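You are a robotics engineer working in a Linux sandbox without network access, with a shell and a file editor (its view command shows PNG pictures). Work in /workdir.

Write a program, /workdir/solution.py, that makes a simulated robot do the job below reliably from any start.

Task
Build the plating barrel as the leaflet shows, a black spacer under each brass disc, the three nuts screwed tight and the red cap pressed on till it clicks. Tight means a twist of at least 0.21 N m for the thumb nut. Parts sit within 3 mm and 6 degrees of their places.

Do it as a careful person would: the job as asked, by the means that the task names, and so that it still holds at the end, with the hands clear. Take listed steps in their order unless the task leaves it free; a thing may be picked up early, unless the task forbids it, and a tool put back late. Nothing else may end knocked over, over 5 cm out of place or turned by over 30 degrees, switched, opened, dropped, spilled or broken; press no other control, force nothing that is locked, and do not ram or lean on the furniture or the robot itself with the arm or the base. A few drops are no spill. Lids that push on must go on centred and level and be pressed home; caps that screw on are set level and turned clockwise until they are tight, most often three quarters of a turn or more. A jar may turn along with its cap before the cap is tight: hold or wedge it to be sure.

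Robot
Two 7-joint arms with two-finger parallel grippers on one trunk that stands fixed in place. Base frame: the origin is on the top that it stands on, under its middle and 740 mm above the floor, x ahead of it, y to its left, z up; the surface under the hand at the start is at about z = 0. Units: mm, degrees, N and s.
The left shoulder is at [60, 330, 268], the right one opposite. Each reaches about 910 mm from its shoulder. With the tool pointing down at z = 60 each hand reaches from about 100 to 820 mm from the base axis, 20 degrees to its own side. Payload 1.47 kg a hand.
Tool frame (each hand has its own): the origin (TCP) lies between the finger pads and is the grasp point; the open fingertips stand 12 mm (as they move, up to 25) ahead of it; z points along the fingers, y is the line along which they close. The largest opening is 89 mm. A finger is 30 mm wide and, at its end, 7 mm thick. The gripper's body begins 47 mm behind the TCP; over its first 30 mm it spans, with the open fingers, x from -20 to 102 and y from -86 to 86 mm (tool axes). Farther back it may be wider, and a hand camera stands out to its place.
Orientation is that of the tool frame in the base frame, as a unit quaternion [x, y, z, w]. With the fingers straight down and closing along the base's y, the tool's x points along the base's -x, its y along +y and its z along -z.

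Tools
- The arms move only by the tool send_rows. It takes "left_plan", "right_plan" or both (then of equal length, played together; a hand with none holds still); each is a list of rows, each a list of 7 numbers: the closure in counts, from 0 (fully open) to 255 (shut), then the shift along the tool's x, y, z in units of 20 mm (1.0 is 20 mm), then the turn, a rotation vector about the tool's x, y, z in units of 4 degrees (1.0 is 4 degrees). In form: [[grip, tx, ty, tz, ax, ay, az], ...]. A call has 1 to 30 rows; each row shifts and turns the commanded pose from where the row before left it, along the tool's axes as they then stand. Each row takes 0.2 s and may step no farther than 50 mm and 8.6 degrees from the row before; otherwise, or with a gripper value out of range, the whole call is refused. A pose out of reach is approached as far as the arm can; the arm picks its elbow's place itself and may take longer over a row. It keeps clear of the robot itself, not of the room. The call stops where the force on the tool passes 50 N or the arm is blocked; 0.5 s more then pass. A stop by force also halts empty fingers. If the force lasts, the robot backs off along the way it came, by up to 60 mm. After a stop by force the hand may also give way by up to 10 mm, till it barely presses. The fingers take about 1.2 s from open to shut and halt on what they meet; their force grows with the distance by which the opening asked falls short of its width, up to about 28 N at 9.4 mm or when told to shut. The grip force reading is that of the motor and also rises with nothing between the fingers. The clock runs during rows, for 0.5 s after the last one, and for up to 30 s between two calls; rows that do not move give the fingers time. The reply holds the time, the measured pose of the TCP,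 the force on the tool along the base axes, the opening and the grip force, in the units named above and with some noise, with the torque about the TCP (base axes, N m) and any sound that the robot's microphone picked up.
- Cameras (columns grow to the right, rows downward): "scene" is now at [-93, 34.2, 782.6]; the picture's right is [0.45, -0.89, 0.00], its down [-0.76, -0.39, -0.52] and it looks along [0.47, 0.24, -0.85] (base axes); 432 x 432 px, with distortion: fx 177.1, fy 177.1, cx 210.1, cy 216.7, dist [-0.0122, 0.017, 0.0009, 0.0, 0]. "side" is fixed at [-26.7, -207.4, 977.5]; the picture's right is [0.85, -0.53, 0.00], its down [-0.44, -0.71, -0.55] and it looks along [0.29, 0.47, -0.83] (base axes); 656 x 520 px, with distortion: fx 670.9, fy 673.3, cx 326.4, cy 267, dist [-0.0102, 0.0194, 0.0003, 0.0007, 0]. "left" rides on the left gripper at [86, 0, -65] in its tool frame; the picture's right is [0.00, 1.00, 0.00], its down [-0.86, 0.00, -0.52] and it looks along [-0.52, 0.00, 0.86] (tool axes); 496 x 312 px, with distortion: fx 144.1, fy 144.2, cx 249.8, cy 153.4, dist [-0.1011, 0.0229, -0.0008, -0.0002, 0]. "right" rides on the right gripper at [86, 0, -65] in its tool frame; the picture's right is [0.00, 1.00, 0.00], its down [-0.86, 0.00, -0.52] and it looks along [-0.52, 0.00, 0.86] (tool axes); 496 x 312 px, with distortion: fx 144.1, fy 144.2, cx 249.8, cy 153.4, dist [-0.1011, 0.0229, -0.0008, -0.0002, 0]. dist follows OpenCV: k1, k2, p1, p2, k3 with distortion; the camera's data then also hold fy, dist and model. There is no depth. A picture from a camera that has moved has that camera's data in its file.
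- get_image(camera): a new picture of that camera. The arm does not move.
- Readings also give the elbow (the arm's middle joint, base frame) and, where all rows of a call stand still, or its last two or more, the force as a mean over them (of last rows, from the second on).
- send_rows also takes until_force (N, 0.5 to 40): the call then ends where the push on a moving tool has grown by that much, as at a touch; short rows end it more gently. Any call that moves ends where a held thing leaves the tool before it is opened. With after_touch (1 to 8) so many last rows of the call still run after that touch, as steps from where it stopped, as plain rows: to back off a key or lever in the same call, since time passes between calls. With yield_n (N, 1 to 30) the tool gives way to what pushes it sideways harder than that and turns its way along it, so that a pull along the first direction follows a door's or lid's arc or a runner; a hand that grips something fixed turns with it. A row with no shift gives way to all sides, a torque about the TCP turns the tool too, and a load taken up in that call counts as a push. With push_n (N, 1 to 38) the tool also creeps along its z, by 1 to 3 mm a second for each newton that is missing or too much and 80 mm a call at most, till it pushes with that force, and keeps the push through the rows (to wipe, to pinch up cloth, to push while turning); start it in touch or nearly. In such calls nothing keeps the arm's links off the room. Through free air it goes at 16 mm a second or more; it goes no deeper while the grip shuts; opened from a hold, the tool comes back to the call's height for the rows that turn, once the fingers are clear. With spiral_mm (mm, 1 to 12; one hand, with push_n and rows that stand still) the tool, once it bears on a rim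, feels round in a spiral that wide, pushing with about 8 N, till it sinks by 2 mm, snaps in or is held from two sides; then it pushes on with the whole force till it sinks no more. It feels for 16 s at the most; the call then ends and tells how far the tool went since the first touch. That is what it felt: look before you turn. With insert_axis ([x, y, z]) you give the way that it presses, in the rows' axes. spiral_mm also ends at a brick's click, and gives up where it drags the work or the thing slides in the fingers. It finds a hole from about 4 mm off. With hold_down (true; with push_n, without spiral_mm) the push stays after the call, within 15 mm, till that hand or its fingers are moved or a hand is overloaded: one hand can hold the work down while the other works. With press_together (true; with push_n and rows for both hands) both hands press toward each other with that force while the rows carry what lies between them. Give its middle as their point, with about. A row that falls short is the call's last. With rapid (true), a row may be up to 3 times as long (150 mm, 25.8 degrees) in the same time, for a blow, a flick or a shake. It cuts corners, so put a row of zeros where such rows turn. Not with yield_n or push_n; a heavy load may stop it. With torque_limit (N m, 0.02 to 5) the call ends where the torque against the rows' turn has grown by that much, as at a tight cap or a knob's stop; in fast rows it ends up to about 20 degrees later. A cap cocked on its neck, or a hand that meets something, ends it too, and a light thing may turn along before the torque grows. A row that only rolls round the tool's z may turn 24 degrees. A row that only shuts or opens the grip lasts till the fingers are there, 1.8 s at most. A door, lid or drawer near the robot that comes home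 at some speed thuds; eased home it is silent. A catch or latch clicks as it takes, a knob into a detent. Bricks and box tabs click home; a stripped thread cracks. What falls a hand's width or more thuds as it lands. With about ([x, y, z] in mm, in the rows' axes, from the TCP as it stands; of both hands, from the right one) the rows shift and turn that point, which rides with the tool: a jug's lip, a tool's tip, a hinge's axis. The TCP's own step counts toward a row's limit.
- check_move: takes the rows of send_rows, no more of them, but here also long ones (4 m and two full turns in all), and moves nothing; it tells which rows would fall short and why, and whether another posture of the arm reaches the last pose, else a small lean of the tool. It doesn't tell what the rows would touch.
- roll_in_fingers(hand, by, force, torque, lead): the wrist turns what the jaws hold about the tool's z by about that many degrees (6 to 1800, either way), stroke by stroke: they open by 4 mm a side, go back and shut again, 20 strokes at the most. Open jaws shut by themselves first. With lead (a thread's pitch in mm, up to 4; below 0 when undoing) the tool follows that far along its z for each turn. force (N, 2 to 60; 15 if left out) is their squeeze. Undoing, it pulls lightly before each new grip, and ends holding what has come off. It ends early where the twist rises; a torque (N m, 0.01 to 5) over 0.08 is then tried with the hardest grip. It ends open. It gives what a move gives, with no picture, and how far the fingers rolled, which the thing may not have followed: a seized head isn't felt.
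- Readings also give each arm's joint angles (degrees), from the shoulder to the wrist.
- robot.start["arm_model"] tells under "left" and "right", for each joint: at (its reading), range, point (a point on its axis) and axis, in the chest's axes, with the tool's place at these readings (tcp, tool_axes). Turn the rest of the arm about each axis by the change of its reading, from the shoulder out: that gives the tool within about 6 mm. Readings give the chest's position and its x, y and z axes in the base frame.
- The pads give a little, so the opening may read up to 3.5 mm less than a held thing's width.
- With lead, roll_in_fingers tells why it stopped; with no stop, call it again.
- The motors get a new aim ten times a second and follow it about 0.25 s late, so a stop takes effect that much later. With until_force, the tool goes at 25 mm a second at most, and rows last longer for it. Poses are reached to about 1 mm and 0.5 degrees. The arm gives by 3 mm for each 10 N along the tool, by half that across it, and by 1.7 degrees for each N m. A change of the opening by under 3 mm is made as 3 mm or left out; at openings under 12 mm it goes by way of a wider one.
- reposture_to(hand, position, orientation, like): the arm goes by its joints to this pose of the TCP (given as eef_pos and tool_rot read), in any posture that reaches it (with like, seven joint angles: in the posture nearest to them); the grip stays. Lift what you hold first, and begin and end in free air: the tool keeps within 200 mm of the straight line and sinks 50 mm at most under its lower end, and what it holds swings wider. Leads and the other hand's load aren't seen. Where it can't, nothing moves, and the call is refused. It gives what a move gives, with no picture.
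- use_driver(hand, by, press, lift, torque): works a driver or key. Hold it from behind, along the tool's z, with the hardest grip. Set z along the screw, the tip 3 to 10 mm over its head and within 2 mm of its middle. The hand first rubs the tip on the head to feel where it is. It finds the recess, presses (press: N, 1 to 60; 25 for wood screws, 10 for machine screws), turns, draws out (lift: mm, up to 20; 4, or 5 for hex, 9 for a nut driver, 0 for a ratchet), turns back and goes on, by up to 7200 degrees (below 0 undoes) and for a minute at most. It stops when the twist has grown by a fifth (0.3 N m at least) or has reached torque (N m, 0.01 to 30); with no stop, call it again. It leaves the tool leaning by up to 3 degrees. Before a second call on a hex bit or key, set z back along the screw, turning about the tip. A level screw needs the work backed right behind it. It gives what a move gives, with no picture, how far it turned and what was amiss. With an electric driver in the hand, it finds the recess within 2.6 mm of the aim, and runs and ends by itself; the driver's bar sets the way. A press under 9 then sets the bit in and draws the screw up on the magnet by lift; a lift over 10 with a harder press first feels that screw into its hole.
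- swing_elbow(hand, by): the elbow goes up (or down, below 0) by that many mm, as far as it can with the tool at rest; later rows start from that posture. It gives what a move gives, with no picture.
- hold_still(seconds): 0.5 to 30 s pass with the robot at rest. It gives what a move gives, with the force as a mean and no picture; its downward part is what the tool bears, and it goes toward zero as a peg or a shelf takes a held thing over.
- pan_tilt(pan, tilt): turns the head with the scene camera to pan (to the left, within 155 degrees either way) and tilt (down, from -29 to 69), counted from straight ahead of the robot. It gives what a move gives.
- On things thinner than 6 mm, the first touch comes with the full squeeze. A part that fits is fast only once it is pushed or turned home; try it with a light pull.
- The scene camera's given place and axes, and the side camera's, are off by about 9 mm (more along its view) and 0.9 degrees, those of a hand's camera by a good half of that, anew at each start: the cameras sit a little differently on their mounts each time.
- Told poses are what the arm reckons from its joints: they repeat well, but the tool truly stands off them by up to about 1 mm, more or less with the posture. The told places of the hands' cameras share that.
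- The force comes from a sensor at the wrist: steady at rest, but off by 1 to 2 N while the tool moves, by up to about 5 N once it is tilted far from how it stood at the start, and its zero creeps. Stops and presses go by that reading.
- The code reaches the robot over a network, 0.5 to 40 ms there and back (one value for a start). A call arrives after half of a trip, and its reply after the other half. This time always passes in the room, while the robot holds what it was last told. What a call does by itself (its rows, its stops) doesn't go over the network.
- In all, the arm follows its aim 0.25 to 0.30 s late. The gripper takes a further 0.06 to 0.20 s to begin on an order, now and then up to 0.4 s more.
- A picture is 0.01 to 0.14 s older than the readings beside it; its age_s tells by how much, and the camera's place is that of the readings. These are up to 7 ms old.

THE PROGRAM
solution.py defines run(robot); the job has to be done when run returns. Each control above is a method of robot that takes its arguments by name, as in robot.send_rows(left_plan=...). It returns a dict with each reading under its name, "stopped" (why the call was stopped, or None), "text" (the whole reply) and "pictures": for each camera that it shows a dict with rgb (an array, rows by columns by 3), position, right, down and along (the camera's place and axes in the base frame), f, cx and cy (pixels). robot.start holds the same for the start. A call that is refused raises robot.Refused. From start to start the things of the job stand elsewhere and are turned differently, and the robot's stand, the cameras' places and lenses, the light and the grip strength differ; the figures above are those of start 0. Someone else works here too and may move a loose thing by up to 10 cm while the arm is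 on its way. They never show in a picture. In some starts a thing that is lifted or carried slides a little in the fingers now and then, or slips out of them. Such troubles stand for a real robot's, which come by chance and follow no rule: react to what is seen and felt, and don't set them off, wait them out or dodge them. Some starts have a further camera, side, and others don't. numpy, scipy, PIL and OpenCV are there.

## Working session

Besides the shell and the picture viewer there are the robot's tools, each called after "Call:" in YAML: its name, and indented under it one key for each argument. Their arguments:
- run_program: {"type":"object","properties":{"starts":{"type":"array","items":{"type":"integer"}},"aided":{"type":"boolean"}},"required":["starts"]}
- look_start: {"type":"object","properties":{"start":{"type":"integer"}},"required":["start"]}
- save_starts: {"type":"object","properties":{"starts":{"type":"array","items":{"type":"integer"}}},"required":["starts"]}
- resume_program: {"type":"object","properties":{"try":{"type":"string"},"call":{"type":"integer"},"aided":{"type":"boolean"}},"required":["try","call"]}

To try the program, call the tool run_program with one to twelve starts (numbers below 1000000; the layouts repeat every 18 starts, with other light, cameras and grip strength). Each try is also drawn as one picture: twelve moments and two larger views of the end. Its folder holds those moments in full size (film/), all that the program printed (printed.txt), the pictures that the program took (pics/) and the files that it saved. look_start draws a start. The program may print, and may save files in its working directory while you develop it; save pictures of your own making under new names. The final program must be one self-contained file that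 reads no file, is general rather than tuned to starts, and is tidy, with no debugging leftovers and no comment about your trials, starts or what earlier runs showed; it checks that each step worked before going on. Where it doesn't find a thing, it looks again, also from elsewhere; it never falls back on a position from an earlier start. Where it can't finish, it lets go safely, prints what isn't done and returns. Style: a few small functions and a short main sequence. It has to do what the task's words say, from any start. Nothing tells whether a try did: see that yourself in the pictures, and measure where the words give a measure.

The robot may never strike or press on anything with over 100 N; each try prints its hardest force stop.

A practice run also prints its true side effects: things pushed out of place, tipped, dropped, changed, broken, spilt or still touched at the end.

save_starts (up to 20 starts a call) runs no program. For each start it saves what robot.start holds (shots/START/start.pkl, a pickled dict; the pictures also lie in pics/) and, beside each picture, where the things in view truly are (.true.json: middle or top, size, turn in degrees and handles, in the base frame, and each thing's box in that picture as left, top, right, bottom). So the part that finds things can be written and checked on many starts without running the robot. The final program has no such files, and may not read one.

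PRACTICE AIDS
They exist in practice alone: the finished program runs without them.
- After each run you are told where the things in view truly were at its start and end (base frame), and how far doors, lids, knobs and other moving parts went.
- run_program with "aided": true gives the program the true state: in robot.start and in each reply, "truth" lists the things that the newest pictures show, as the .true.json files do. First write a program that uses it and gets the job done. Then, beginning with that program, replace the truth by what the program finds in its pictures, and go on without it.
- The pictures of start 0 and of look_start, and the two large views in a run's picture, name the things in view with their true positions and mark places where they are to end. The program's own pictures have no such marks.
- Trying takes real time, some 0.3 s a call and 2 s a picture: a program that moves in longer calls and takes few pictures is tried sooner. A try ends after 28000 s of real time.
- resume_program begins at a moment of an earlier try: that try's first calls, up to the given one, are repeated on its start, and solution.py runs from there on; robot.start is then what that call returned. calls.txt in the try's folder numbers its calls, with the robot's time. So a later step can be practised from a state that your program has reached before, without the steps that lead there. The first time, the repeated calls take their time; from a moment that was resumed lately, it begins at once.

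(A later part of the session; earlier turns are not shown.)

View /workdir/view/a.png

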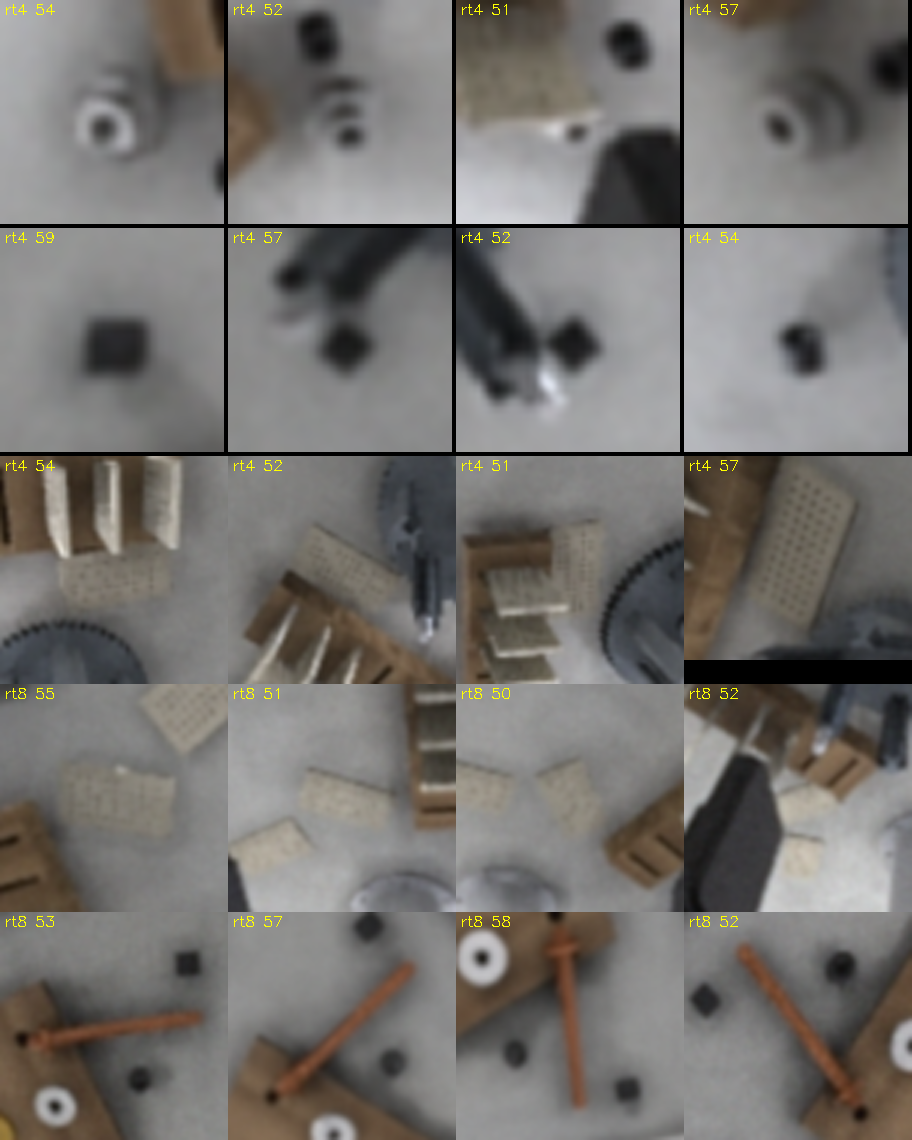

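```bash
cd /workdir; wc -l src/*; cat src/10_head.py src/20_arm.py
```

```text
   58 src/10_head.py
  118 src/20_arm.py
  152 src/30_picture.py
  111 src/35_shapes.py
  232 src/40_bench.py
   93 src/50_plan.py
  239 src/60_handle.py
   54 src/65_recover.py
  119 src/70_steps.py
   47 src/90_main.py
 1223 total
from collections import namedtuple
from contextlib import suppress
from itertools import product

import cv2
import numpy as np
from scipy.ndimage import map_coordinates
from scipy.optimize import least_squares
from scipy.spatial.transform import Rotation

UP = np.array([0.0, 0.0, 1.0])
TRAVEL = 290


class GiveUp(Exception):
    """The job cannot go on."""


class Trouble(Exception):
    """A step did not work out, but may be tried again."""


class Lost(Trouble):
    """A thing is not where it was thought to be."""

    def __init__(self, thing):
        super().__init__(f"the {thing.name} is not where it should be")
        self.thing = thing


def wrap(angle, period=360):
    return (angle + period / 2) % period - period / 2


def unit(angle):
    angle = np.radians(angle)
    return np.stack([np.cos(angle), np.sin(angle), 0 * angle], -1)


def bearing(vector):
    return np.degrees(np.arctan2(vector[..., 1], vector[..., 0]))


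def flat(vector):
    return np.hypot(vector[..., 0], vector[..., 1])


def at_height(point, z):
    return np.array([point[0], point[1], z], float)


def turn(vector):
    return Rotation.from_rotvec(vector, degrees=True).as_matrix()


def pointing(heading, lean=0):
    """Tool axes with the fingers down, the camera toward `heading` and the wrist leaning that way."""
    return np.array([unit(heading), unit(heading - 90), -UP]).T @ turn([0, -lean, 0])
class Arm:
    """One arm: its latest readings, its kinematics and its plain moves."""

    def __init__(self, robot, side):
        model, chest = robot.start["arm_model"][side], np.array(robot.start["chest position"])
        self.robot, self.side, self.grip, self.heard = robot, side, 0.0, ""
        self.zero, self.limits, self.axes = (np.array(model[key], float) for key in ("at", "range", "axis"))
        self.pivots, self.tcp = model["point"] + chest, model["tcp"] + chest
        self.tool, self.shoulder = np.array(model["tool_axes"]).T, self.pivots[0]
        self.outward = np.sign(self.shoulder[1])
        self.mount = np.zeros(6)
        self.note(robot.start)

    def note(self, reply):
        self.pos, quat, self.joints, self.opening, self.force, self.torque = (
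            np.array(reply[f"{self.side}_{key}"], float)
            for key in ("eef_pos", "tool_rot", "joint angles", "opening", "contact_force", "torque"))
        self.rot = Rotation.from_quat(quat).as_matrix()
        self.heard += reply.get("heard") or ""
        return reply

    def forward(self, joints):
        rot, shift = np.eye(3), np.zeros(3)
        for pivot, step in zip(self.pivots, turn(self.axes * (joints - self.zero)[:, None])):
            rot, shift = rot @ step, shift + rot @ (pivot - step @ pivot)
        return rot @ self.tcp + shift, rot @ self.tool

    def posture(self, pos, rot):
        """Elbow-up joint angles for a tool pose, or None."""
        wrist = pos - 247 * rot[:, 2] - self.shoulder
        upper, fore, span = 297.7, 351.2, np.hypot(flat(wrist) - 76, wrist[2])
        if not 130 < span < 645:
            return None
        rise = np.arctan2(wrist[2], flat(wrist) - 76) + np.arccos((upper**2 + span**2 - fore**2) / (2 * upper * span))
        lift = 79.8 - np.degrees(rise)
        bend = 202.9 - np.degrees(np.arccos((upper**2 + fore**2 - span**2) / (2 * upper * fore)))
        roll = self.outward * wrap(bearing(rot[:, 0]) - bearing(wrist))
        low, high = self.limits[:, 0] + 1.5, self.limits[:, 1] - 1.5
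        seed = np.clip([-self.outward * bearing(wrist), lift, 0, bend, 0, 180 - bend - lift, roll], low + 1, high - 1)

        def miss(joints):
            there, axes = self.forward(joints)
            return np.r_[there - pos, 200 * (axes - rot).ravel(), 0.01 * joints[2]]

        found = least_squares(miss, seed, bounds=(low, high), max_nfev=30, xtol=1e-4)
        return found.x if np.linalg.norm(found.fun[:12]) < 1 else None

    def rolled(self, pos, roll):
        """Upright tool axes at a place, with the last joint at about `roll`."""
        return pointing(bearing(pos - self.shoulder) + self.outward * np.clip(roll, -150, 150))

    def fly(self, pos, rot, splits=2):
        """Go through free air by the joints, in legs that keep near the straight line; False if it can't."""
        goal = self.posture(pos, rot)
        if goal is None:
            return False
        via, middle = (self.pos + pos) / 2, self.forward((self.joints + goal) / 2)[0]
        if splits and (np.linalg.norm(middle - via) > 170 or middle[0] > max(pos[0], self.pos[0], 440) + 10):
            out = via - self.shoulder
            via = via + unit(bearing(out)) * max(0, 230 - flat(out))
            if self.fly(via, self.rolled(via, (self.joints[6] + goal[6]) / 2), splits - 1):
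                return self.fly(pos, rot, splits - 1)
        try:
            reply = self.note(self.robot.reposture_to(
                hand=self.side, position=pos.tolist(), like=goal.tolist(),
                orientation=Rotation.from_matrix(rot).as_quat().tolist()))
        except self.robot.Refused:
            return False
        return not reply["stopped"]

    def rows(self, pos, rot=None, step=45):
        """Rows of at most `step` mm along the straight line to a pose."""
        spin = np.zeros(3) if rot is None else Rotation.from_matrix(self.rot.T @ rot).as_rotvec(degrees=True)
        way = self.rot.T @ (pos - self.pos)
        count = int(np.clip(np.ceil(max(np.linalg.norm(way) / step, np.linalg.norm(spin) / 8)), 1, 30))
        return [[self.grip, *(way @ turn(spin * i / count) / count / 20).tolist(), *(spin / count / 4).tolist()]
                for i in range(count)]

    def send(self, rows, **options):
        return self.note(self.robot.send_rows(**{f"{self.side}_plan": rows}, **options))

    def slide(self, pos, rot=None, step=45, **options):
        return self.send(self.rows(pos, rot, step), **options)

    def lower(self, pos, speed=25, force=6):
        """Go down gently; False if something is in the way."""
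        for _ in range(6):
            way = pos - self.pos
            if self.slide(self.pos + way * min(1, 6 * speed / np.linalg.norm(way)), step=speed / 5, until_force=force)["stopped"]:
                return False
            if self.pos[2] < pos[2] + 2:
                return True
        raise Trouble(f"the {self.side} arm does not get down far enough")

    def roll(self, angle, step=24, **options):
        """Turn clockwise about the tool's own axis."""
        count = int(np.clip(np.ceil(abs(angle) / step), 1, 30))
        return self.send([[self.grip, 0, 0, 0, 0, 0, angle / count / 4]] * count, **options)

    def can_slide(self, pos):
        return "fall short" not in self.robot.check_move(**{f"{self.side}_plan": self.rows(pos, step=15)})["text"]

    def fingers(self, opening):
        """Open to so many mm; 0 squeezes as hard as the gripper can."""
        self.grip = float(np.clip((88.8 - opening) / 0.35, 0, 255)) if opening else 255.0
        self.send([[self.grip, 0, 0, 0, 0, 0, 0]])

    def look(self):
        return Picture(self, self.robot.get_image(camera=self.side)["pictures"][self.side])

    def rise(self, z=TRAVEL):
        if self.pos[2] < z - 5:
            self.slide(at_height(self.pos, z))

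    def park(self):
        self.rise()
        rest = at_height(self.shoulder + 400 * unit(75 * self.outward), TRAVEL)
        return self.fly(rest, self.rolled(rest, self.joints[6]))
```

```bash
cd /workdir; cat src/30_picture.py src/35_shapes.py
```

```text
LIGHT, YELLOW, BLUE, RED, WARM = np.array(
    [[1 / 3, 1 / 3, 1 / 3], [-0.4, 1.4, -1], [-1, 0, 1], [1, -1.5, 0.5], [1, 0, -1]], np.float32)


class Picture:
    """A hand camera's picture: its colours are scaled so that the bench's grey is (1, 1, 1)."""

    def __init__(self, arm, data):
        self.arm, self.data = arm, data
        self.told = Rotation.from_matrix(np.array([data["right"], data["down"], data["along"]]).T).as_matrix()
        colours = np.log(cv2.GaussianBlur(np.asarray(data["rgb"], np.float32), (0, 0), 0.6) + 6)
        some = colours[::3, ::3].reshape(-1, 3)
        grey = np.median(some - some.mean(1, keepdims=True), 0)
        some = colours[:170:2, 100:400:2].reshape(-1, 3)
        for _ in range(3):
            grey = np.median(some[np.argsort(np.ptp(some - grey, axis=1))[:len(some) // 4]], 0)
        self.colours = np.exp(colours - grey)

    def camera(self):
        """The camera's place and axes, corrected by what is known of its mount."""
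        return self.data["position"] + self.told @ self.arm.mount[:3], self.told @ turn(self.arm.mount[3:])

    def project(self, points):
        eye, axes = self.camera()
        seen = (points - eye) @ axes
        x, y = (np.clip(seen[..., i] / np.maximum(seen[..., 2], 1), -4, 4) for i in (0, 1))
        k1, k2, p1, p2, k3 = self.data["dist"]
        r2 = x * x + y * y
        gain = 1 + r2 * (k1 + r2 * (k2 + r2 * k3))
        column = self.data["cx"] + self.data["f"] * (x * gain + 2 * p1 * x * y + p2 * (r2 + 2 * x * x))
        row = self.data["cy"] + self.data["fy"] * (y * gain + 2 * p2 * x * y + p1 * (r2 + 2 * y * y))
        return np.stack([column, row], -1) - 0.5

    def sample(self, pixels, channel, rows=182):
        """A colour channel at these pixels; NaN outside the picture and where the fingers begin."""
        grid = pixels.reshape(-1, pixels.shape[-2], 2).astype(np.float32)
        image = self.colours[:rows] @ channel
        if channel is WARM:  # wooden things are told by their hue, even in shadow
            image /= np.sqrt(self.colours[:rows] @ LIGHT)
        return cv2.remap(image, grid, None, cv2.INTER_CUBIC, borderValue=np.nan).reshape(pixels.shape[:-1])


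def ring(radius, z, sign, foot=None, centre=(0, 0)):
    """Edge points, as rows of: x, y, z, outward bearing, sign of the inside's contrast, z of the wall's foot."""
    angles = np.linspace(0, 360, int(np.clip(2.5 * radius, 16, 72)), endpoint=False)
    return np.array([[*(centre + radius * unit(a)[:2]), z, a, sign, z if foot is None else foot] for a in angles])


def arc(radius, z, sign):
    """The part of a ring's edge points that faces along x."""
    return np.array([[*radius * unit(a)[:2], z, a, sign, z] for a in np.linspace(-50, 50, 9)])


def side(start, end, z, sign, count, foot=None):
    """Edge points along a line that has the inside on its left."""
    start, end = np.array(start, float), np.array(end, float)
    return np.array([[*(start + (end - start) * (i + 1) / (count + 1)), z, bearing(end - start) - 90, sign,
                      z if foot is None else foot] for i in range(count)])


def placed(shape, pose):
    """Edge points turned by pose[3] and moved to pose[:3]."""
    shape = shape + [0, 0, 0, pose[3], 0, pose[2]]
    shape[:, :3] = shape[:, :3] @ turn(pose[3] * UP).T + pose[:3]
    return shape


def outline(picture, shape, pose):
    """Where the edge points lie in the picture, and the outward normals there."""
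    shape = placed(shape, pose)
    facing = np.sum((picture.camera()[0] - shape[:, :3]) * unit(shape[:, 3]), 1) > 0
    points = np.c_[shape[:, :2], np.where(facing, shape[:, 5], shape[:, 2])]
    pixels = picture.project(points)
    along = picture.project(points + unit(shape[:, 3] + 90) / 10) - pixels
    return pixels, np.c_[-along[:, 1], along[:, 0]] / (flat(along)[:, None] + 1e-9)


def contrast(step, shape):
    return np.nan_to_num(np.where(shape[:, 4] == 0, abs(step), step * shape[:, 4]))


def search(pictures, shape, channel, pose, reach, yaws=(0,)):
    """The pose within `reach` mm, at one of the turns, whose outline meets the most contrast; and that contrast."""
    steps = np.linspace(-reach, reach, 2 * min(reach, 12) + 1)
    shifts = np.stack(np.meshgrid(steps, steps, 0, 0), -1).reshape(-1, 4)
    scores = np.zeros((len(yaws), len(shifts)))
    for picture in pictures:
        for score, yaw in zip(scores, yaws):
            start = pose + [0, 0, 0, yaw]
            pixels, normals = outline(picture, shape, start)
            rates = np.array([outline(picture, shape, start + shift)[0] - pixels for shift in np.eye(4)[:2]])
            pixels = pixels + np.einsum("si,ipk->spk", shifts[:, :2], np.clip(rates, -3, 3))
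            step = picture.sample(pixels - normals, channel) - picture.sample(pixels + normals, channel)
            score += np.tanh(contrast(step, shape) / 0.2).mean(1) / len(pictures)
    yaw, shift = np.unravel_index(scores.argmax(), scores.shape)
    return pose + shifts[shift] + [0, 0, 0, yaws[yaw]], scores.max()


def scan(picture, shape, channel, pose, way, reach):
    """How far along a direction the outline meets the most contrast, the nearer the likelier; and that contrast."""
    shifts, scores = np.arange(-reach, reach + 0.1, 0.2), []
    for shift in shifts:
        pixels, normals = outline(picture, shape, pose + [*shift * way, 0])
        inside, outside = (picture.sample(pixels + half * normals, channel, 230) for half in (-0.7, 0.7))
        scores.append(contrast(inside - outside, shape).mean() / (1 + abs(shift) / 15))
    return shifts[np.argmax(scores)], max(scores)


def edges(picture, shape, channel, pose, reach):
    """The strongest edge near each outline point: its pixel, the normal there and a weight."""
    pixels, normals = outline(picture, shape, pose)
    steps = np.arange(-reach - 0.5, reach + 0.51, 0.125)
    profile = picture.sample(pixels + steps[:, None, None] * normals, channel)
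    slope = contrast(profile[:-8] - profile[8:], shape)
    best = slope.argmax(0)
    weight = np.clip(slope.max(0) / 0.06, 0, 1) * (best > 0) * (best < len(slope) - 1)
    return pixels + steps[4 + best, None] * normals, normals, weight


def misfit(pictures, shape, pose, found):
    return np.concatenate([weight * np.sum((outline(picture, shape, pose)[0] - pixels) * normals, 1)
                           for picture, (pixels, normals, weight) in zip(pictures, found)])


def fit(pictures, shape, channel, pose, free=(0, 1)):
    """Refine the free entries of a pose (x, y, z, yaw) by the edges; also the share of the outline that agrees."""
    basis = np.eye(4)[list(free)]
    for reach in (2.5, 2, 1.5):
        found = [edges(picture, shape, channel, pose, reach) for picture in pictures]
        change = least_squares(lambda x: np.r_[misfit(pictures, shape, pose + x @ basis, found), x / 50],
                               np.zeros(len(basis)), loss="cauchy", f_scale=0.4, xtol=1e-3, ftol=1e-4).x
        pose = pose + change @ basis
    weights = np.concatenate([weight for _, _, weight in found])
    return pose, np.mean(weights * (abs(misfit(pictures, shape, pose, found)) < 0.7))


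def calibrate(arm, pictures, shape, pose):
    """Find how the hand's camera sits on its mount from several pictures of the wheel; gives the wheel's pose."""
    poses = [fit([picture], shape, LIGHT, search([picture], shape, LIGHT, pose, 14, (-4, 0, 4))[0], (0, 1, 3))[0]
             for picture in pictures]
    for reach in (2.5, 2, 1.5, 1.5):
        found = [edges(picture, shape, LIGHT, start, reach) for picture, start in zip(pictures, poses)]

        def residuals(x):
            arm.mount = x[3:]
            return np.r_[misfit(pictures, shape, np.insert(x[:3], 2, 0), found), x[3:6] / 8, x[6:]]

        best = least_squares(residuals, np.r_[np.delete(pose, 2), arm.mount], loss="soft_l1" if reach > 2 else "cauchy",
                             f_scale=0.4, xtol=1e-4, ftol=1e-4).x
        arm.mount, pose = best[3:], np.insert(best[:3], 2, 0)
        poses = [pose] * len(pictures)
    return pose
def box(length, width, z, sign, foot=None):
    corners = np.array([[1, 1], [-1, 1], [-1, -1], [1, -1], [1, 1]]) * [length / 2, width / 2]
    return np.vstack([side(a, b, z, sign, int(max(2, flat(b - a) / 7)), foot) for a, b in zip(corners, corners[1:])])


def roller(start, end, radius, axis, sign, ends=(0, 180)):
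    """Edge points of a cylinder that lies along x with its axis at a height."""
    flanks = [[x, way * radius, axis + radius / 4, 90 * way, sign, axis - radius / 4]
              for way in (-1, 1) for x in np.arange(start + 1.2, end, 2.5)]
    return np.array(flanks + [[start if way else end, y, axis + rise, way, sign, axis - rise]
                              for way in ends for y in np.linspace(-0.8, 0.8, int(0.8 * radius)) * radius
                              for rise in [np.sqrt(radius**2 - y**2)]])


def copies(shape, angles):
    return np.vstack([placed(shape, np.array([0, 0, 0, angle])) for angle in angles])


def slot(filled):
    """The tops of the two half posts beside the wheel's slot on the x axis, and of a panel between them."""
    corners = [(45.4, 26.2), (45.4, 19), (48.4, 19), (48.4, 25.7), (56, 25.7), (56, 19.2), (58.5, 19.2), (58.5, 33.8)]
    half = np.vstack([side(a, b, 107.5, sign, count) for a, b, sign, count
                      in zip(corners, corners[1:], (0, 0, 1, 1, 1, 0, 0), (3, 1, 2, 3, 2, 1, 5))])
    if filled:
        half = np.vstack([half[half[:, 4] == 0], side((54.4, 0), (54.4, 20), 106, 1, 3), side((49.6, 20), (49.6, 0), 106, 1, 3)])
    return np.vstack([half, half * [1, -1, 1, -1, 1, 1]])


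def wheel_shape(filled=()):
    return np.vstack([copies(slot(angle in filled), [angle]) for angle in SLOTS] + [ring(80.5, 16, -1)])


SLOTS, STUDS, RACK_SLOTS = range(30, 360, 60), range(0, 360, 120), range(-85, 86, 34)
LEANS = (0, 20, -20, 35, -35, -50, -60)
HUB = np.vstack([ring(15, 26, 1), ring(5.5, 26, -1), ring(5.5, 26, -1)])
PLATE = np.vstack([ring(76, 10, -1, 0)[::2], ring(19, 24, 1)[::2], ring(10, 24, -1)])
PANEL = box(48, 5, 90, 1)

# solids: half length, half width, rounding, top; tips: height of the fingertips in a grip; lip: its edge as seen in a grip
Kind = namedtuple("Kind", "solids shape channel width tips lip period leans turns",
                  defaults=(None, LIGHT, 0, 0, None, 15, LEANS, None))
KINDS = {
    "mast": Kind([(0, 0, 52, 900)]),
    "base": Kind([(0, 0, 80, 90), (0, 0, 72, 300)]),
    "leaflet": Kind([(0, 215, 0, 275)], np.vstack([side((0, 210), (0, -210), 3, 1, 40), side((0, -210), (14, -210), 3, 1, 4),
                                                   side((14, 210), (0, 210), 3, 1, 4)])),
    "tray": Kind([(115, 95, 0, 18)], box(230, 190, 18, 1), WARM),
    "rack": Kind([(35, 108, 0, 30)], box(70, 216, 30, 1), WARM, period=180),
    "wheel": Kind([(0, 0, 81, 16), (0, 0, 68, 131), (0, 0, 10, 160)], np.vstack([wheel_shape(), HUB]), period=120),
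    "plate": Kind([(0, 0, 76, 10), (0, 0, 19, 24)], np.vstack([PLATE, copies(ring(5, 10, -1, centre=(61.5, 0)), STUDS)]),
                  LIGHT, 37.5, 11.5, arc(76, 10, -1), 120, (0,)),
    "panel": Kind([(24, 2.5, 0, 90)], PANEL, LIGHT, 4.8, 76, side((23.5, -2), (23.5, 2), 0, 1, 3), 180,
                  (0, 20, -20, 30, -30)),
    "rod": Kind([(0, 0, 12, 14), (0, 0, 5, 131)], np.vstack([ring(4.5, 130, 1), ring(12, 13, 1, 10)]), RED, 10, 104,
                arc(11.5, 10, 1), 15, (0,)),
    "spacer": Kind([(0, 0, 9, 16)], ring(9, 16, -1, 0), LIGHT, 18, 2.5, arc(8.3, 0, -1)),
    "disc": Kind([(0, 0, 18, 8)], np.vstack([ring(18, 8, 1, 0), ring(5.5, 8, -1)]), YELLOW, 36, 1, arc(17.3, 0, 1)),
    "nut": Kind([(0, 0, 15, 16)], np.vstack([ring(14.3, 16, 1, 5), ring(4, 16, -1)]), BLUE, 29.6, 3.5,
                np.vstack([arc(14, 5, 1), ring(4, 15.5, -1)])),
    "bush": Kind([(0, 0, 16, 22)], np.vstack([ring(16, 22, 1, 12), ring(5.5, 22, -1)]), LIGHT, 32, 14, ring(5.5, 22, -1)),
    "cap": Kind([(0, 0, 9.5, 20)], ring(9.5, 20, 1, 0), RED, 18.8, 7, arc(9, 0, 1)),
}


def fallen(name, shape, channel, width, tips, *turns):
    """A part that has fallen over; if it lies, its top is toward x.

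    turns: what a quarter turn makes of it, the height of a point of its axis before and after, and the angle."""
    KINDS[name] = Kind([(0, 0, flat(shape).max(), shape[:, 2].max())], shape, channel, width, tips, None,
                       180 if "lying" in name else 15, (0, 20, -20, 35, -35), turns)


fallen("lying panel", box(90, 48, 5, 1, 0), WARM, 48, 0.5, "panel", 2.5, 45, 90)
fallen("lying rod", np.vstack([roller(-65, 66, 5, 9, 1), roller(-55, -52, 12, 12, 1)]), RED, 10, 1, "rod", 8.8, 65, 93.4)
fallen("lying spacer", roller(-8, 8, 9, 9, -1), LIGHT, 18, 2, "spacer", 9, 8, 90)
fallen("lying cap", roller(-10, 10, 9.5, 9.5, 1), RED, 18.8, 2, "cap", 9.5, 10, 90)
fallen("lying nut", np.vstack([roller(-5.5, 5.5, 14.3, 15, 1), roller(-10.5, -5.5, 8, 15, 1, [180])]), BLUE, 29.6, 8, "nut", 15, 10.5, 90)
fallen("lying bush", np.vstack([roller(-5, 5, 16, 16, 1), roller(-17, -5, 9, 16, 1, [180])]), LIGHT, 32, 9, "bush", 16, 17, 90)
fallen("upturned cap", np.vstack([ring(9.5, 20, 1, 0), ring(5, 20, -1)]), RED, 18.8, 4, "lying cap", 10, 9.5, 90)
fallen("upturned nut", np.vstack([ring(14.3, 11, 1, 0), ring(4, 16, -1)]), BLUE, 29.6, 1, "lying nut", 5.5, 15, 90)
fallen("upturned bush", np.vstack([ring(16, 10, 1, 0), ring(9, 22, 1), ring(5.5, 22, -1)]), LIGHT, 32, 1, "lying bush", 5, 16, 90)


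def postures(name):
    return [other for other in KINDS if other.split()[-1] == name.split()[-1]]


def turns_to_try(name):
    return range(0, 360, 4 if KINDS[name].solids[0][2] > 40 else 12) if "lying" in name else (0,)


class Thing:
    """Something on the bench, with the pose (x, y, z, yaw) of its foot."""

    def __init__(self, name, pose):
        self.become(name, pose)

    def become(self, name, pose):
        self.name, self.kind, self.pose = name, KINDS[name], np.array(pose, float)
        self.shape, self.solids = self.kind.shape, self.kind.solids

    def at(self, x, y, z=0, yaw=0):
        """A pose given in the thing's own frame."""
        return self.pose + [*(turn(self.pose[3] * UP) @ [x, y, z]), yaw]

    def distance(self, points):
        local = (points - self.pose[:3]) @ turn(self.pose[3] * UP)
        if self.name == "leaflet":  # it leans back by 30 degrees on a stand
            local[..., 0] = np.minimum(local[..., 0] * 0.866 - local[..., 2] * 0.5, 0)
        return np.min([np.hypot(np.maximum(flat(np.maximum(abs(local[..., :2]) - [x, y], 0)) - rounding, 0),
                                np.maximum(local[..., 2] - top, 0)) for x, y, rounding, top in self.solids], 0)
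```

```bash
cd /workdir; cat src/40_bench.py
```

```text
GRID = np.stack(np.meshgrid(np.arange(-100, 660, 2), np.arange(-760, 900, 2), indexing="ij"), -1).astype(np.float32)
GROUND = np.dstack([GRID, 0 * GRID[..., 0]])
OVERVIEW = {  # bearing and distance from the shoulder, and turn of the camera
    "left": ((45, 330, 0), (0, 320, 0), (-45, 380, 0), (-50, 520, 130), (-40, 260, 130), (40, 260, 130)),
    "right": ((0, 320, 0), (45, 380, 0), (35, 420, 130), (50, 260, 130))}


def edge_field(pictures, z, channel, soft=0.08):
    """The edges at height z seen from above, averaged over the pictures: what lies at other heights blurs away."""
    total, weights = np.zeros(GRID.shape, np.float32), np.full(GRID.shape[:2], 0.2, np.float32)
    for picture in pictures:
        eye = picture.camera()[0]
        weight = np.clip(1.6 - flat(GRID - eye[:2]) / eye[2], 0, 1)
        left, top, width, height = cv2.boundingRect(np.uint8(weight > 0))
        part = np.s_[top:top + height, left:left + width]
        pixels = picture.project(GROUND[part] + z * UP).astype(np.float32)
        view = cv2.remap(np.log(picture.colours[:182]) @ channel, pixels, None, cv2.INTER_LINEAR, borderValue=np.nan)
        slope = np.dstack(np.gradient(cv2.GaussianBlur(view, (3, 3), 0)))
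        weight = weight[part] * np.isfinite(flat(slope))
        total[part] += np.nan_to_num(slope * (weight / np.hypot(flat(slope), soft))[..., None])
        weights[part] += weight
    return total / weights[..., None]


def match(field, shape, yaws=(0,)):
    """For each place on the bench, how well the shape fits there, and its best turn."""
    scores = []
    for yaw in yaws:
        turned = placed(shape, np.array([0, 0, 0, yaw]))
        cells = np.rint(turned[:, :2] / 2).astype(int)
        half = abs(cells).max()
        kernel = np.zeros((2 * half + 1, 2 * half + 1, 2), np.float32)
        np.add.at(kernel, tuple((cells + half).T), -unit(turned[:, 3])[:, :2] * turned[:, 4:5] / len(shape))
        scores.append(sum(cv2.filter2D(field[..., i], -1, kernel[..., i], borderType=cv2.BORDER_CONSTANT) for i in (0, 1)))
    return np.max(scores, 0), np.array(yaws)[np.argmax(scores, 0)]


def peaks(scores, yaws, count, apart):
    """The best poses (x, y, 0, yaw), each with its score."""
    found = []
    for _ in range(count):
        cell = np.unravel_index(scores.argmax(), scores.shape)
        found.append((np.array([*GRID[cell], 0, yaws[cell]], float), scores[cell]))
        scores = np.where(flat(GRID - GRID[cell]) < apart, -1, scores)
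    return found


def clearance(points, things):
    return np.min([thing.distance(points) for thing in things], 0)


def nearest_views(pictures, pose, count):
    return sorted(pictures, key=lambda picture: flat(picture.project(pose[:3]) - [248, 95]))[:count]


def spot_slate(pictures, name, shape, allowed=True):
    """The wheel or the end plate: the slate-coloured disc whose details fit best; and its score."""
    scores, yaws = match(edge_field(pictures, 12, WARM + LIGHT / 3, 0.04), np.vstack([ring(78, 0, -1), ring(82, 0, -1)]))
    pose, score = max((search([picture], shape, LIGHT, pose, 18, range(0, 120, 4))
                       for pose, _ in peaks(np.where(allowed, scores, -1), yaws, 3, 100)
                       for picture in nearest_views(pictures, pose, 2)), key=lambda found: found[1])
    return Thing(name, pose), score


def turned_to_stud(pictures, pose):
    """Of the wheel's two poses, the one with a bright stud on its x axis."""
    wheel = Thing("wheel", pose)
    feet = np.array([wheel.at(*61.5 * unit(angle)[:2], 109)[:3] for angle in range(0, 360, 60)])
    light = np.array([picture.sample(picture.project(feet), LIGHT) for picture in pictures])
    return wheel.at(0, 0, 0, 60 * (np.nanmean(light[:, 1::2]) > np.nanmean(light[:, ::2])))


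def spot(pictures, name, z, allowed=True, count=1, yaws=(0,)):
    """The likeliest things of a kind with their feet at height z, each with its score."""
    kind = KINDS[name]
    field = edge_field(pictures, z + kind.shape[:, [2, 5]].mean(), kind.channel)
    scores, turns = match(field, kind.shape, yaws)
    return [(Thing(name, pose + [0, 0, z, 0]), score)
            for pose, score in peaks(np.where(allowed, scores, -1), turns, count, max(25, 1.5 * flat(kind.shape).max()))]


def spot_rack(pictures, allowed=True):
    """The rack, by its wood and the row of panels in it."""
    row = np.vstack([placed(PANEL, [0, y, 0, 0]) for y in RACK_SLOTS])
    wood, tops = edge_field(pictures, 30, WARM), edge_field(pictures, 98, LIGHT)
    yaws = np.arange(0, 180, 3)
    scores = np.array([match(wood, KINDS["rack"].shape, [yaw])[0] + match(tops, row, [yaw])[0] for yaw in yaws])
    pose, score = peaks(np.where(allowed, scores.max(0) / 2, -1), yaws[scores.argmax(0)], 1, 1)[0]
    return Thing("rack", pose), score


class Bench:
    """The two arms and all that is known to stand in their way."""

    def __init__(self, robot):
        self.arms = [Arm(robot, "left"), Arm(robot, "right")]
        self.things = [Thing("mast", [0, 0, 0, 0])] + [Thing("base", [*arm.shoulder[:2], 0, 0]) for arm in self.arms]
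        self.working, self.hold, self.plan, self.failed = self.arms[1], None, None, []
        self.handle, self.dragged = None, np.zeros(3)

    def named(self, name):
        return [thing for thing in self.things if thing.name == name]

    def other(self, arm):
        return self.arms[arm is self.arms[0]]

    def use(self, arm):
        if arm is not self.working and not self.working.park():
            raise Trouble(f"the {self.working.side} arm cannot get out of the way")
        self.working = arm

    def free(self, room):
        """The grid cells that are so far from every known thing."""
        return clearance(GROUND, self.things) > room

    def overview(self):
        pictures = []
        for arm in self.arms:
            self.use(arm)
            arm.rise()
            for direction, radius, roll in OVERVIEW[arm.side]:
                if arm.fly(at_height(arm.shoulder + radius * unit(direction), TRAVEL), pointing(direction + roll)):
                    pictures.append(arm.look())
        return pictures

    def circle(self, arm, centre):
        """Pictures of the wheel from all round."""
        self.use(arm)
        arm.rise()
        pictures, away = [], unit(bearing(centre - self.other(arm).shoulder))
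        for roll, z, back in ((135, 200, 40), (45, 200, 40), (0, 250, 86), (-45, 200, 40), (-135, 200, 40)):
            for shift in (0, 50, 100):
                heading = bearing(centre - arm.shoulder) + roll
                out = centre - back * unit(heading) + shift * away - arm.shoulder
                pos = at_height(arm.shoulder + unit(bearing(out)) * np.clip(flat(out), 180, 660), z)
                if arm.fly(pos, pointing(heading)):
                    pictures.append(arm.look())
                    break
        arm.rise()
        return pictures

    def add(self, name, found, least, count=1):
        things = [thing for thing, score in sorted(found, key=lambda one: -one[1])[:count] if score > least]
        if len(things) < count:
            raise Trouble(f"not found: {name}")
        self.things += things
        return things[0]

    def survey(self):
        """Find everything, and calibrate the hand cameras on the wheel."""
        del self.things[3:]
        pictures = self.overview()
        self.wheel = self.add("wheel", [spot_slate(pictures, "wheel", KINDS["wheel"].shape)], 0.25)
        for arm in self.arms[::-1]:
            close = self.circle(arm, self.wheel.pose[:3])
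            self.wheel.pose = turned_to_stud(close, calibrate(arm, close, self.wheel.shape, self.wheel.pose))
            pictures += close
        self.find_furnishings(pictures)
        for name, count in (("nut", 3), ("disc", 3), ("bush", 1), ("spacer", 3)):
            self.add(name, self.spot_parts(pictures, name, count), 0.3, count)

    def find_furnishings(self, pictures):
        tray = self.add("tray", spot(pictures, "tray", 0, self.free(60), yaws=range(0, 180, 3)), 0.3)
        rack = self.add("rack", [spot_rack(pictures, self.free(20))], 0.2)
        self.add("plate", [spot_slate(pictures, "plate", KINDS["plate"].shape, self.free(60))], 0.2)
        self.things += [Thing("panel", rack.at(0, y, 8)) for y in RACK_SLOTS]
        self.things += [leaflet for leaflet, score in spot(pictures, "leaflet", 0, self.free(15) & (GRID[..., 0] > 300), 2,
                                                           range(-25, 26)) if score > 0.38]
        cap = spot(pictures, "cap", 18, self.on(tray))[0][0]
        tray.pose[3] += 180 * ((cap.pose - tray.pose)[:3] @ unit(tray.pose[3] + 90) < 0)
        self.things += [Thing("rod", tray.at(-84, 62, 9)), Thing("cap", tray.at(28, 62, 18))]
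        self.rod_hole = self.things[-2].pose

    def views(self, centre):
        """Pictures of a place from several sides, and then, if more are asked for, of the whole bench."""
        arm, pictures = self.working, []
        arm.rise()
        for roll in (-100, 0, 100):
            heading = bearing(centre - arm.shoulder) + roll
            out = centre - 30 * unit(heading) - arm.shoulder
            if arm.fly(at_height(arm.shoulder + unit(bearing(out)) * np.clip(flat(out), 220, 600), TRAVEL), pointing(heading)):
                pictures.append(arm.look())
        if pictures:
            yield pictures, flat(GRID - centre[:2]) < 200
        yield pictures + self.overview(), True

    def find_again(self, thing):
        """Look for the wheel, the plate or the rack after it has moved."""
        if thing in self.things:
            self.things.remove(thing)
        for pictures, near in self.views(thing.pose[:3]):
            if thing.name == "rack":
                found, score = spot_rack(pictures, near)
            else:
                found, score = spot_slate(pictures, thing.name, thing.shape, near & self.free(60))
            if score > 0.2:
                turned = wrap(found.pose[3] - thing.pose[3], 180 if thing.name == "rack" else 60 if thing is self.wheel else 120)
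                self.move(thing, np.r_[found.pose[:3], thing.pose[3] + turned])
                return self.things.append(thing)
        raise GiveUp(f"the {thing.name} is nowhere to be seen")

    def move(self, thing, pose):
        """Note a thing's new pose; the rack takes its panels along."""
        panels = self.named("panel") * (thing.name == "rack")
        slots = [(panel.pose - thing.pose)[:3] @ unit(thing.pose[3] + 90) for panel in panels]
        thing.pose = pose
        for panel, y in zip(panels, slots):
            panel.pose = thing.at(0, RACK_SLOTS[np.argmin(abs(y - RACK_SLOTS))], 8)

    def holders(self, name):
        """The vacant places in which the rod or a panel can stand."""
        if name == "rod":
            return [Thing(name, self.rod_hole)]
        slots = [Thing(name, self.named("rack")[0].at(0, y, 8)) for y in RACK_SLOTS]
        return [slot for slot in slots if all(flat(slot.pose - panel.pose) > 17 for panel in self.named(name))]

    def on(self, tray):
        return tray.distance(GROUND) == 0

    def spot_parts(self, pictures, name, count, near=True):
        """Small parts of a kind, on the bench or on the tray."""
        if name in ("rod", "panel"):
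            return [(one, search(nearest_views(pictures, one.pose, 3), one.shape, one.kind.channel, one.pose, 3)[1])
                    for one in self.holders(name)]
        tray = self.named("tray")[0]
        bore = flat(GRID - tray.at(-28, 62)[:2]) < 16
        others = [thing for thing in self.things if thing is not tray]
        free = near & (clearance(GROUND, others) > (5 if KINDS[name].turns else KINDS[name].width / 2))
        levels = [(0, ~self.on(tray)), (18, self.on(tray) & ~bore)] + [(6, bore)] * (name == "bush")
        kit = self.named("wheel") + self.named("rack") + [tray]
        return [(thing, score - clearance(thing.pose[:3], kit) / 1500) for z, where in levels
                for thing, score in spot(pictures, name, z, free & where, count + 3, turns_to_try(name))]
```

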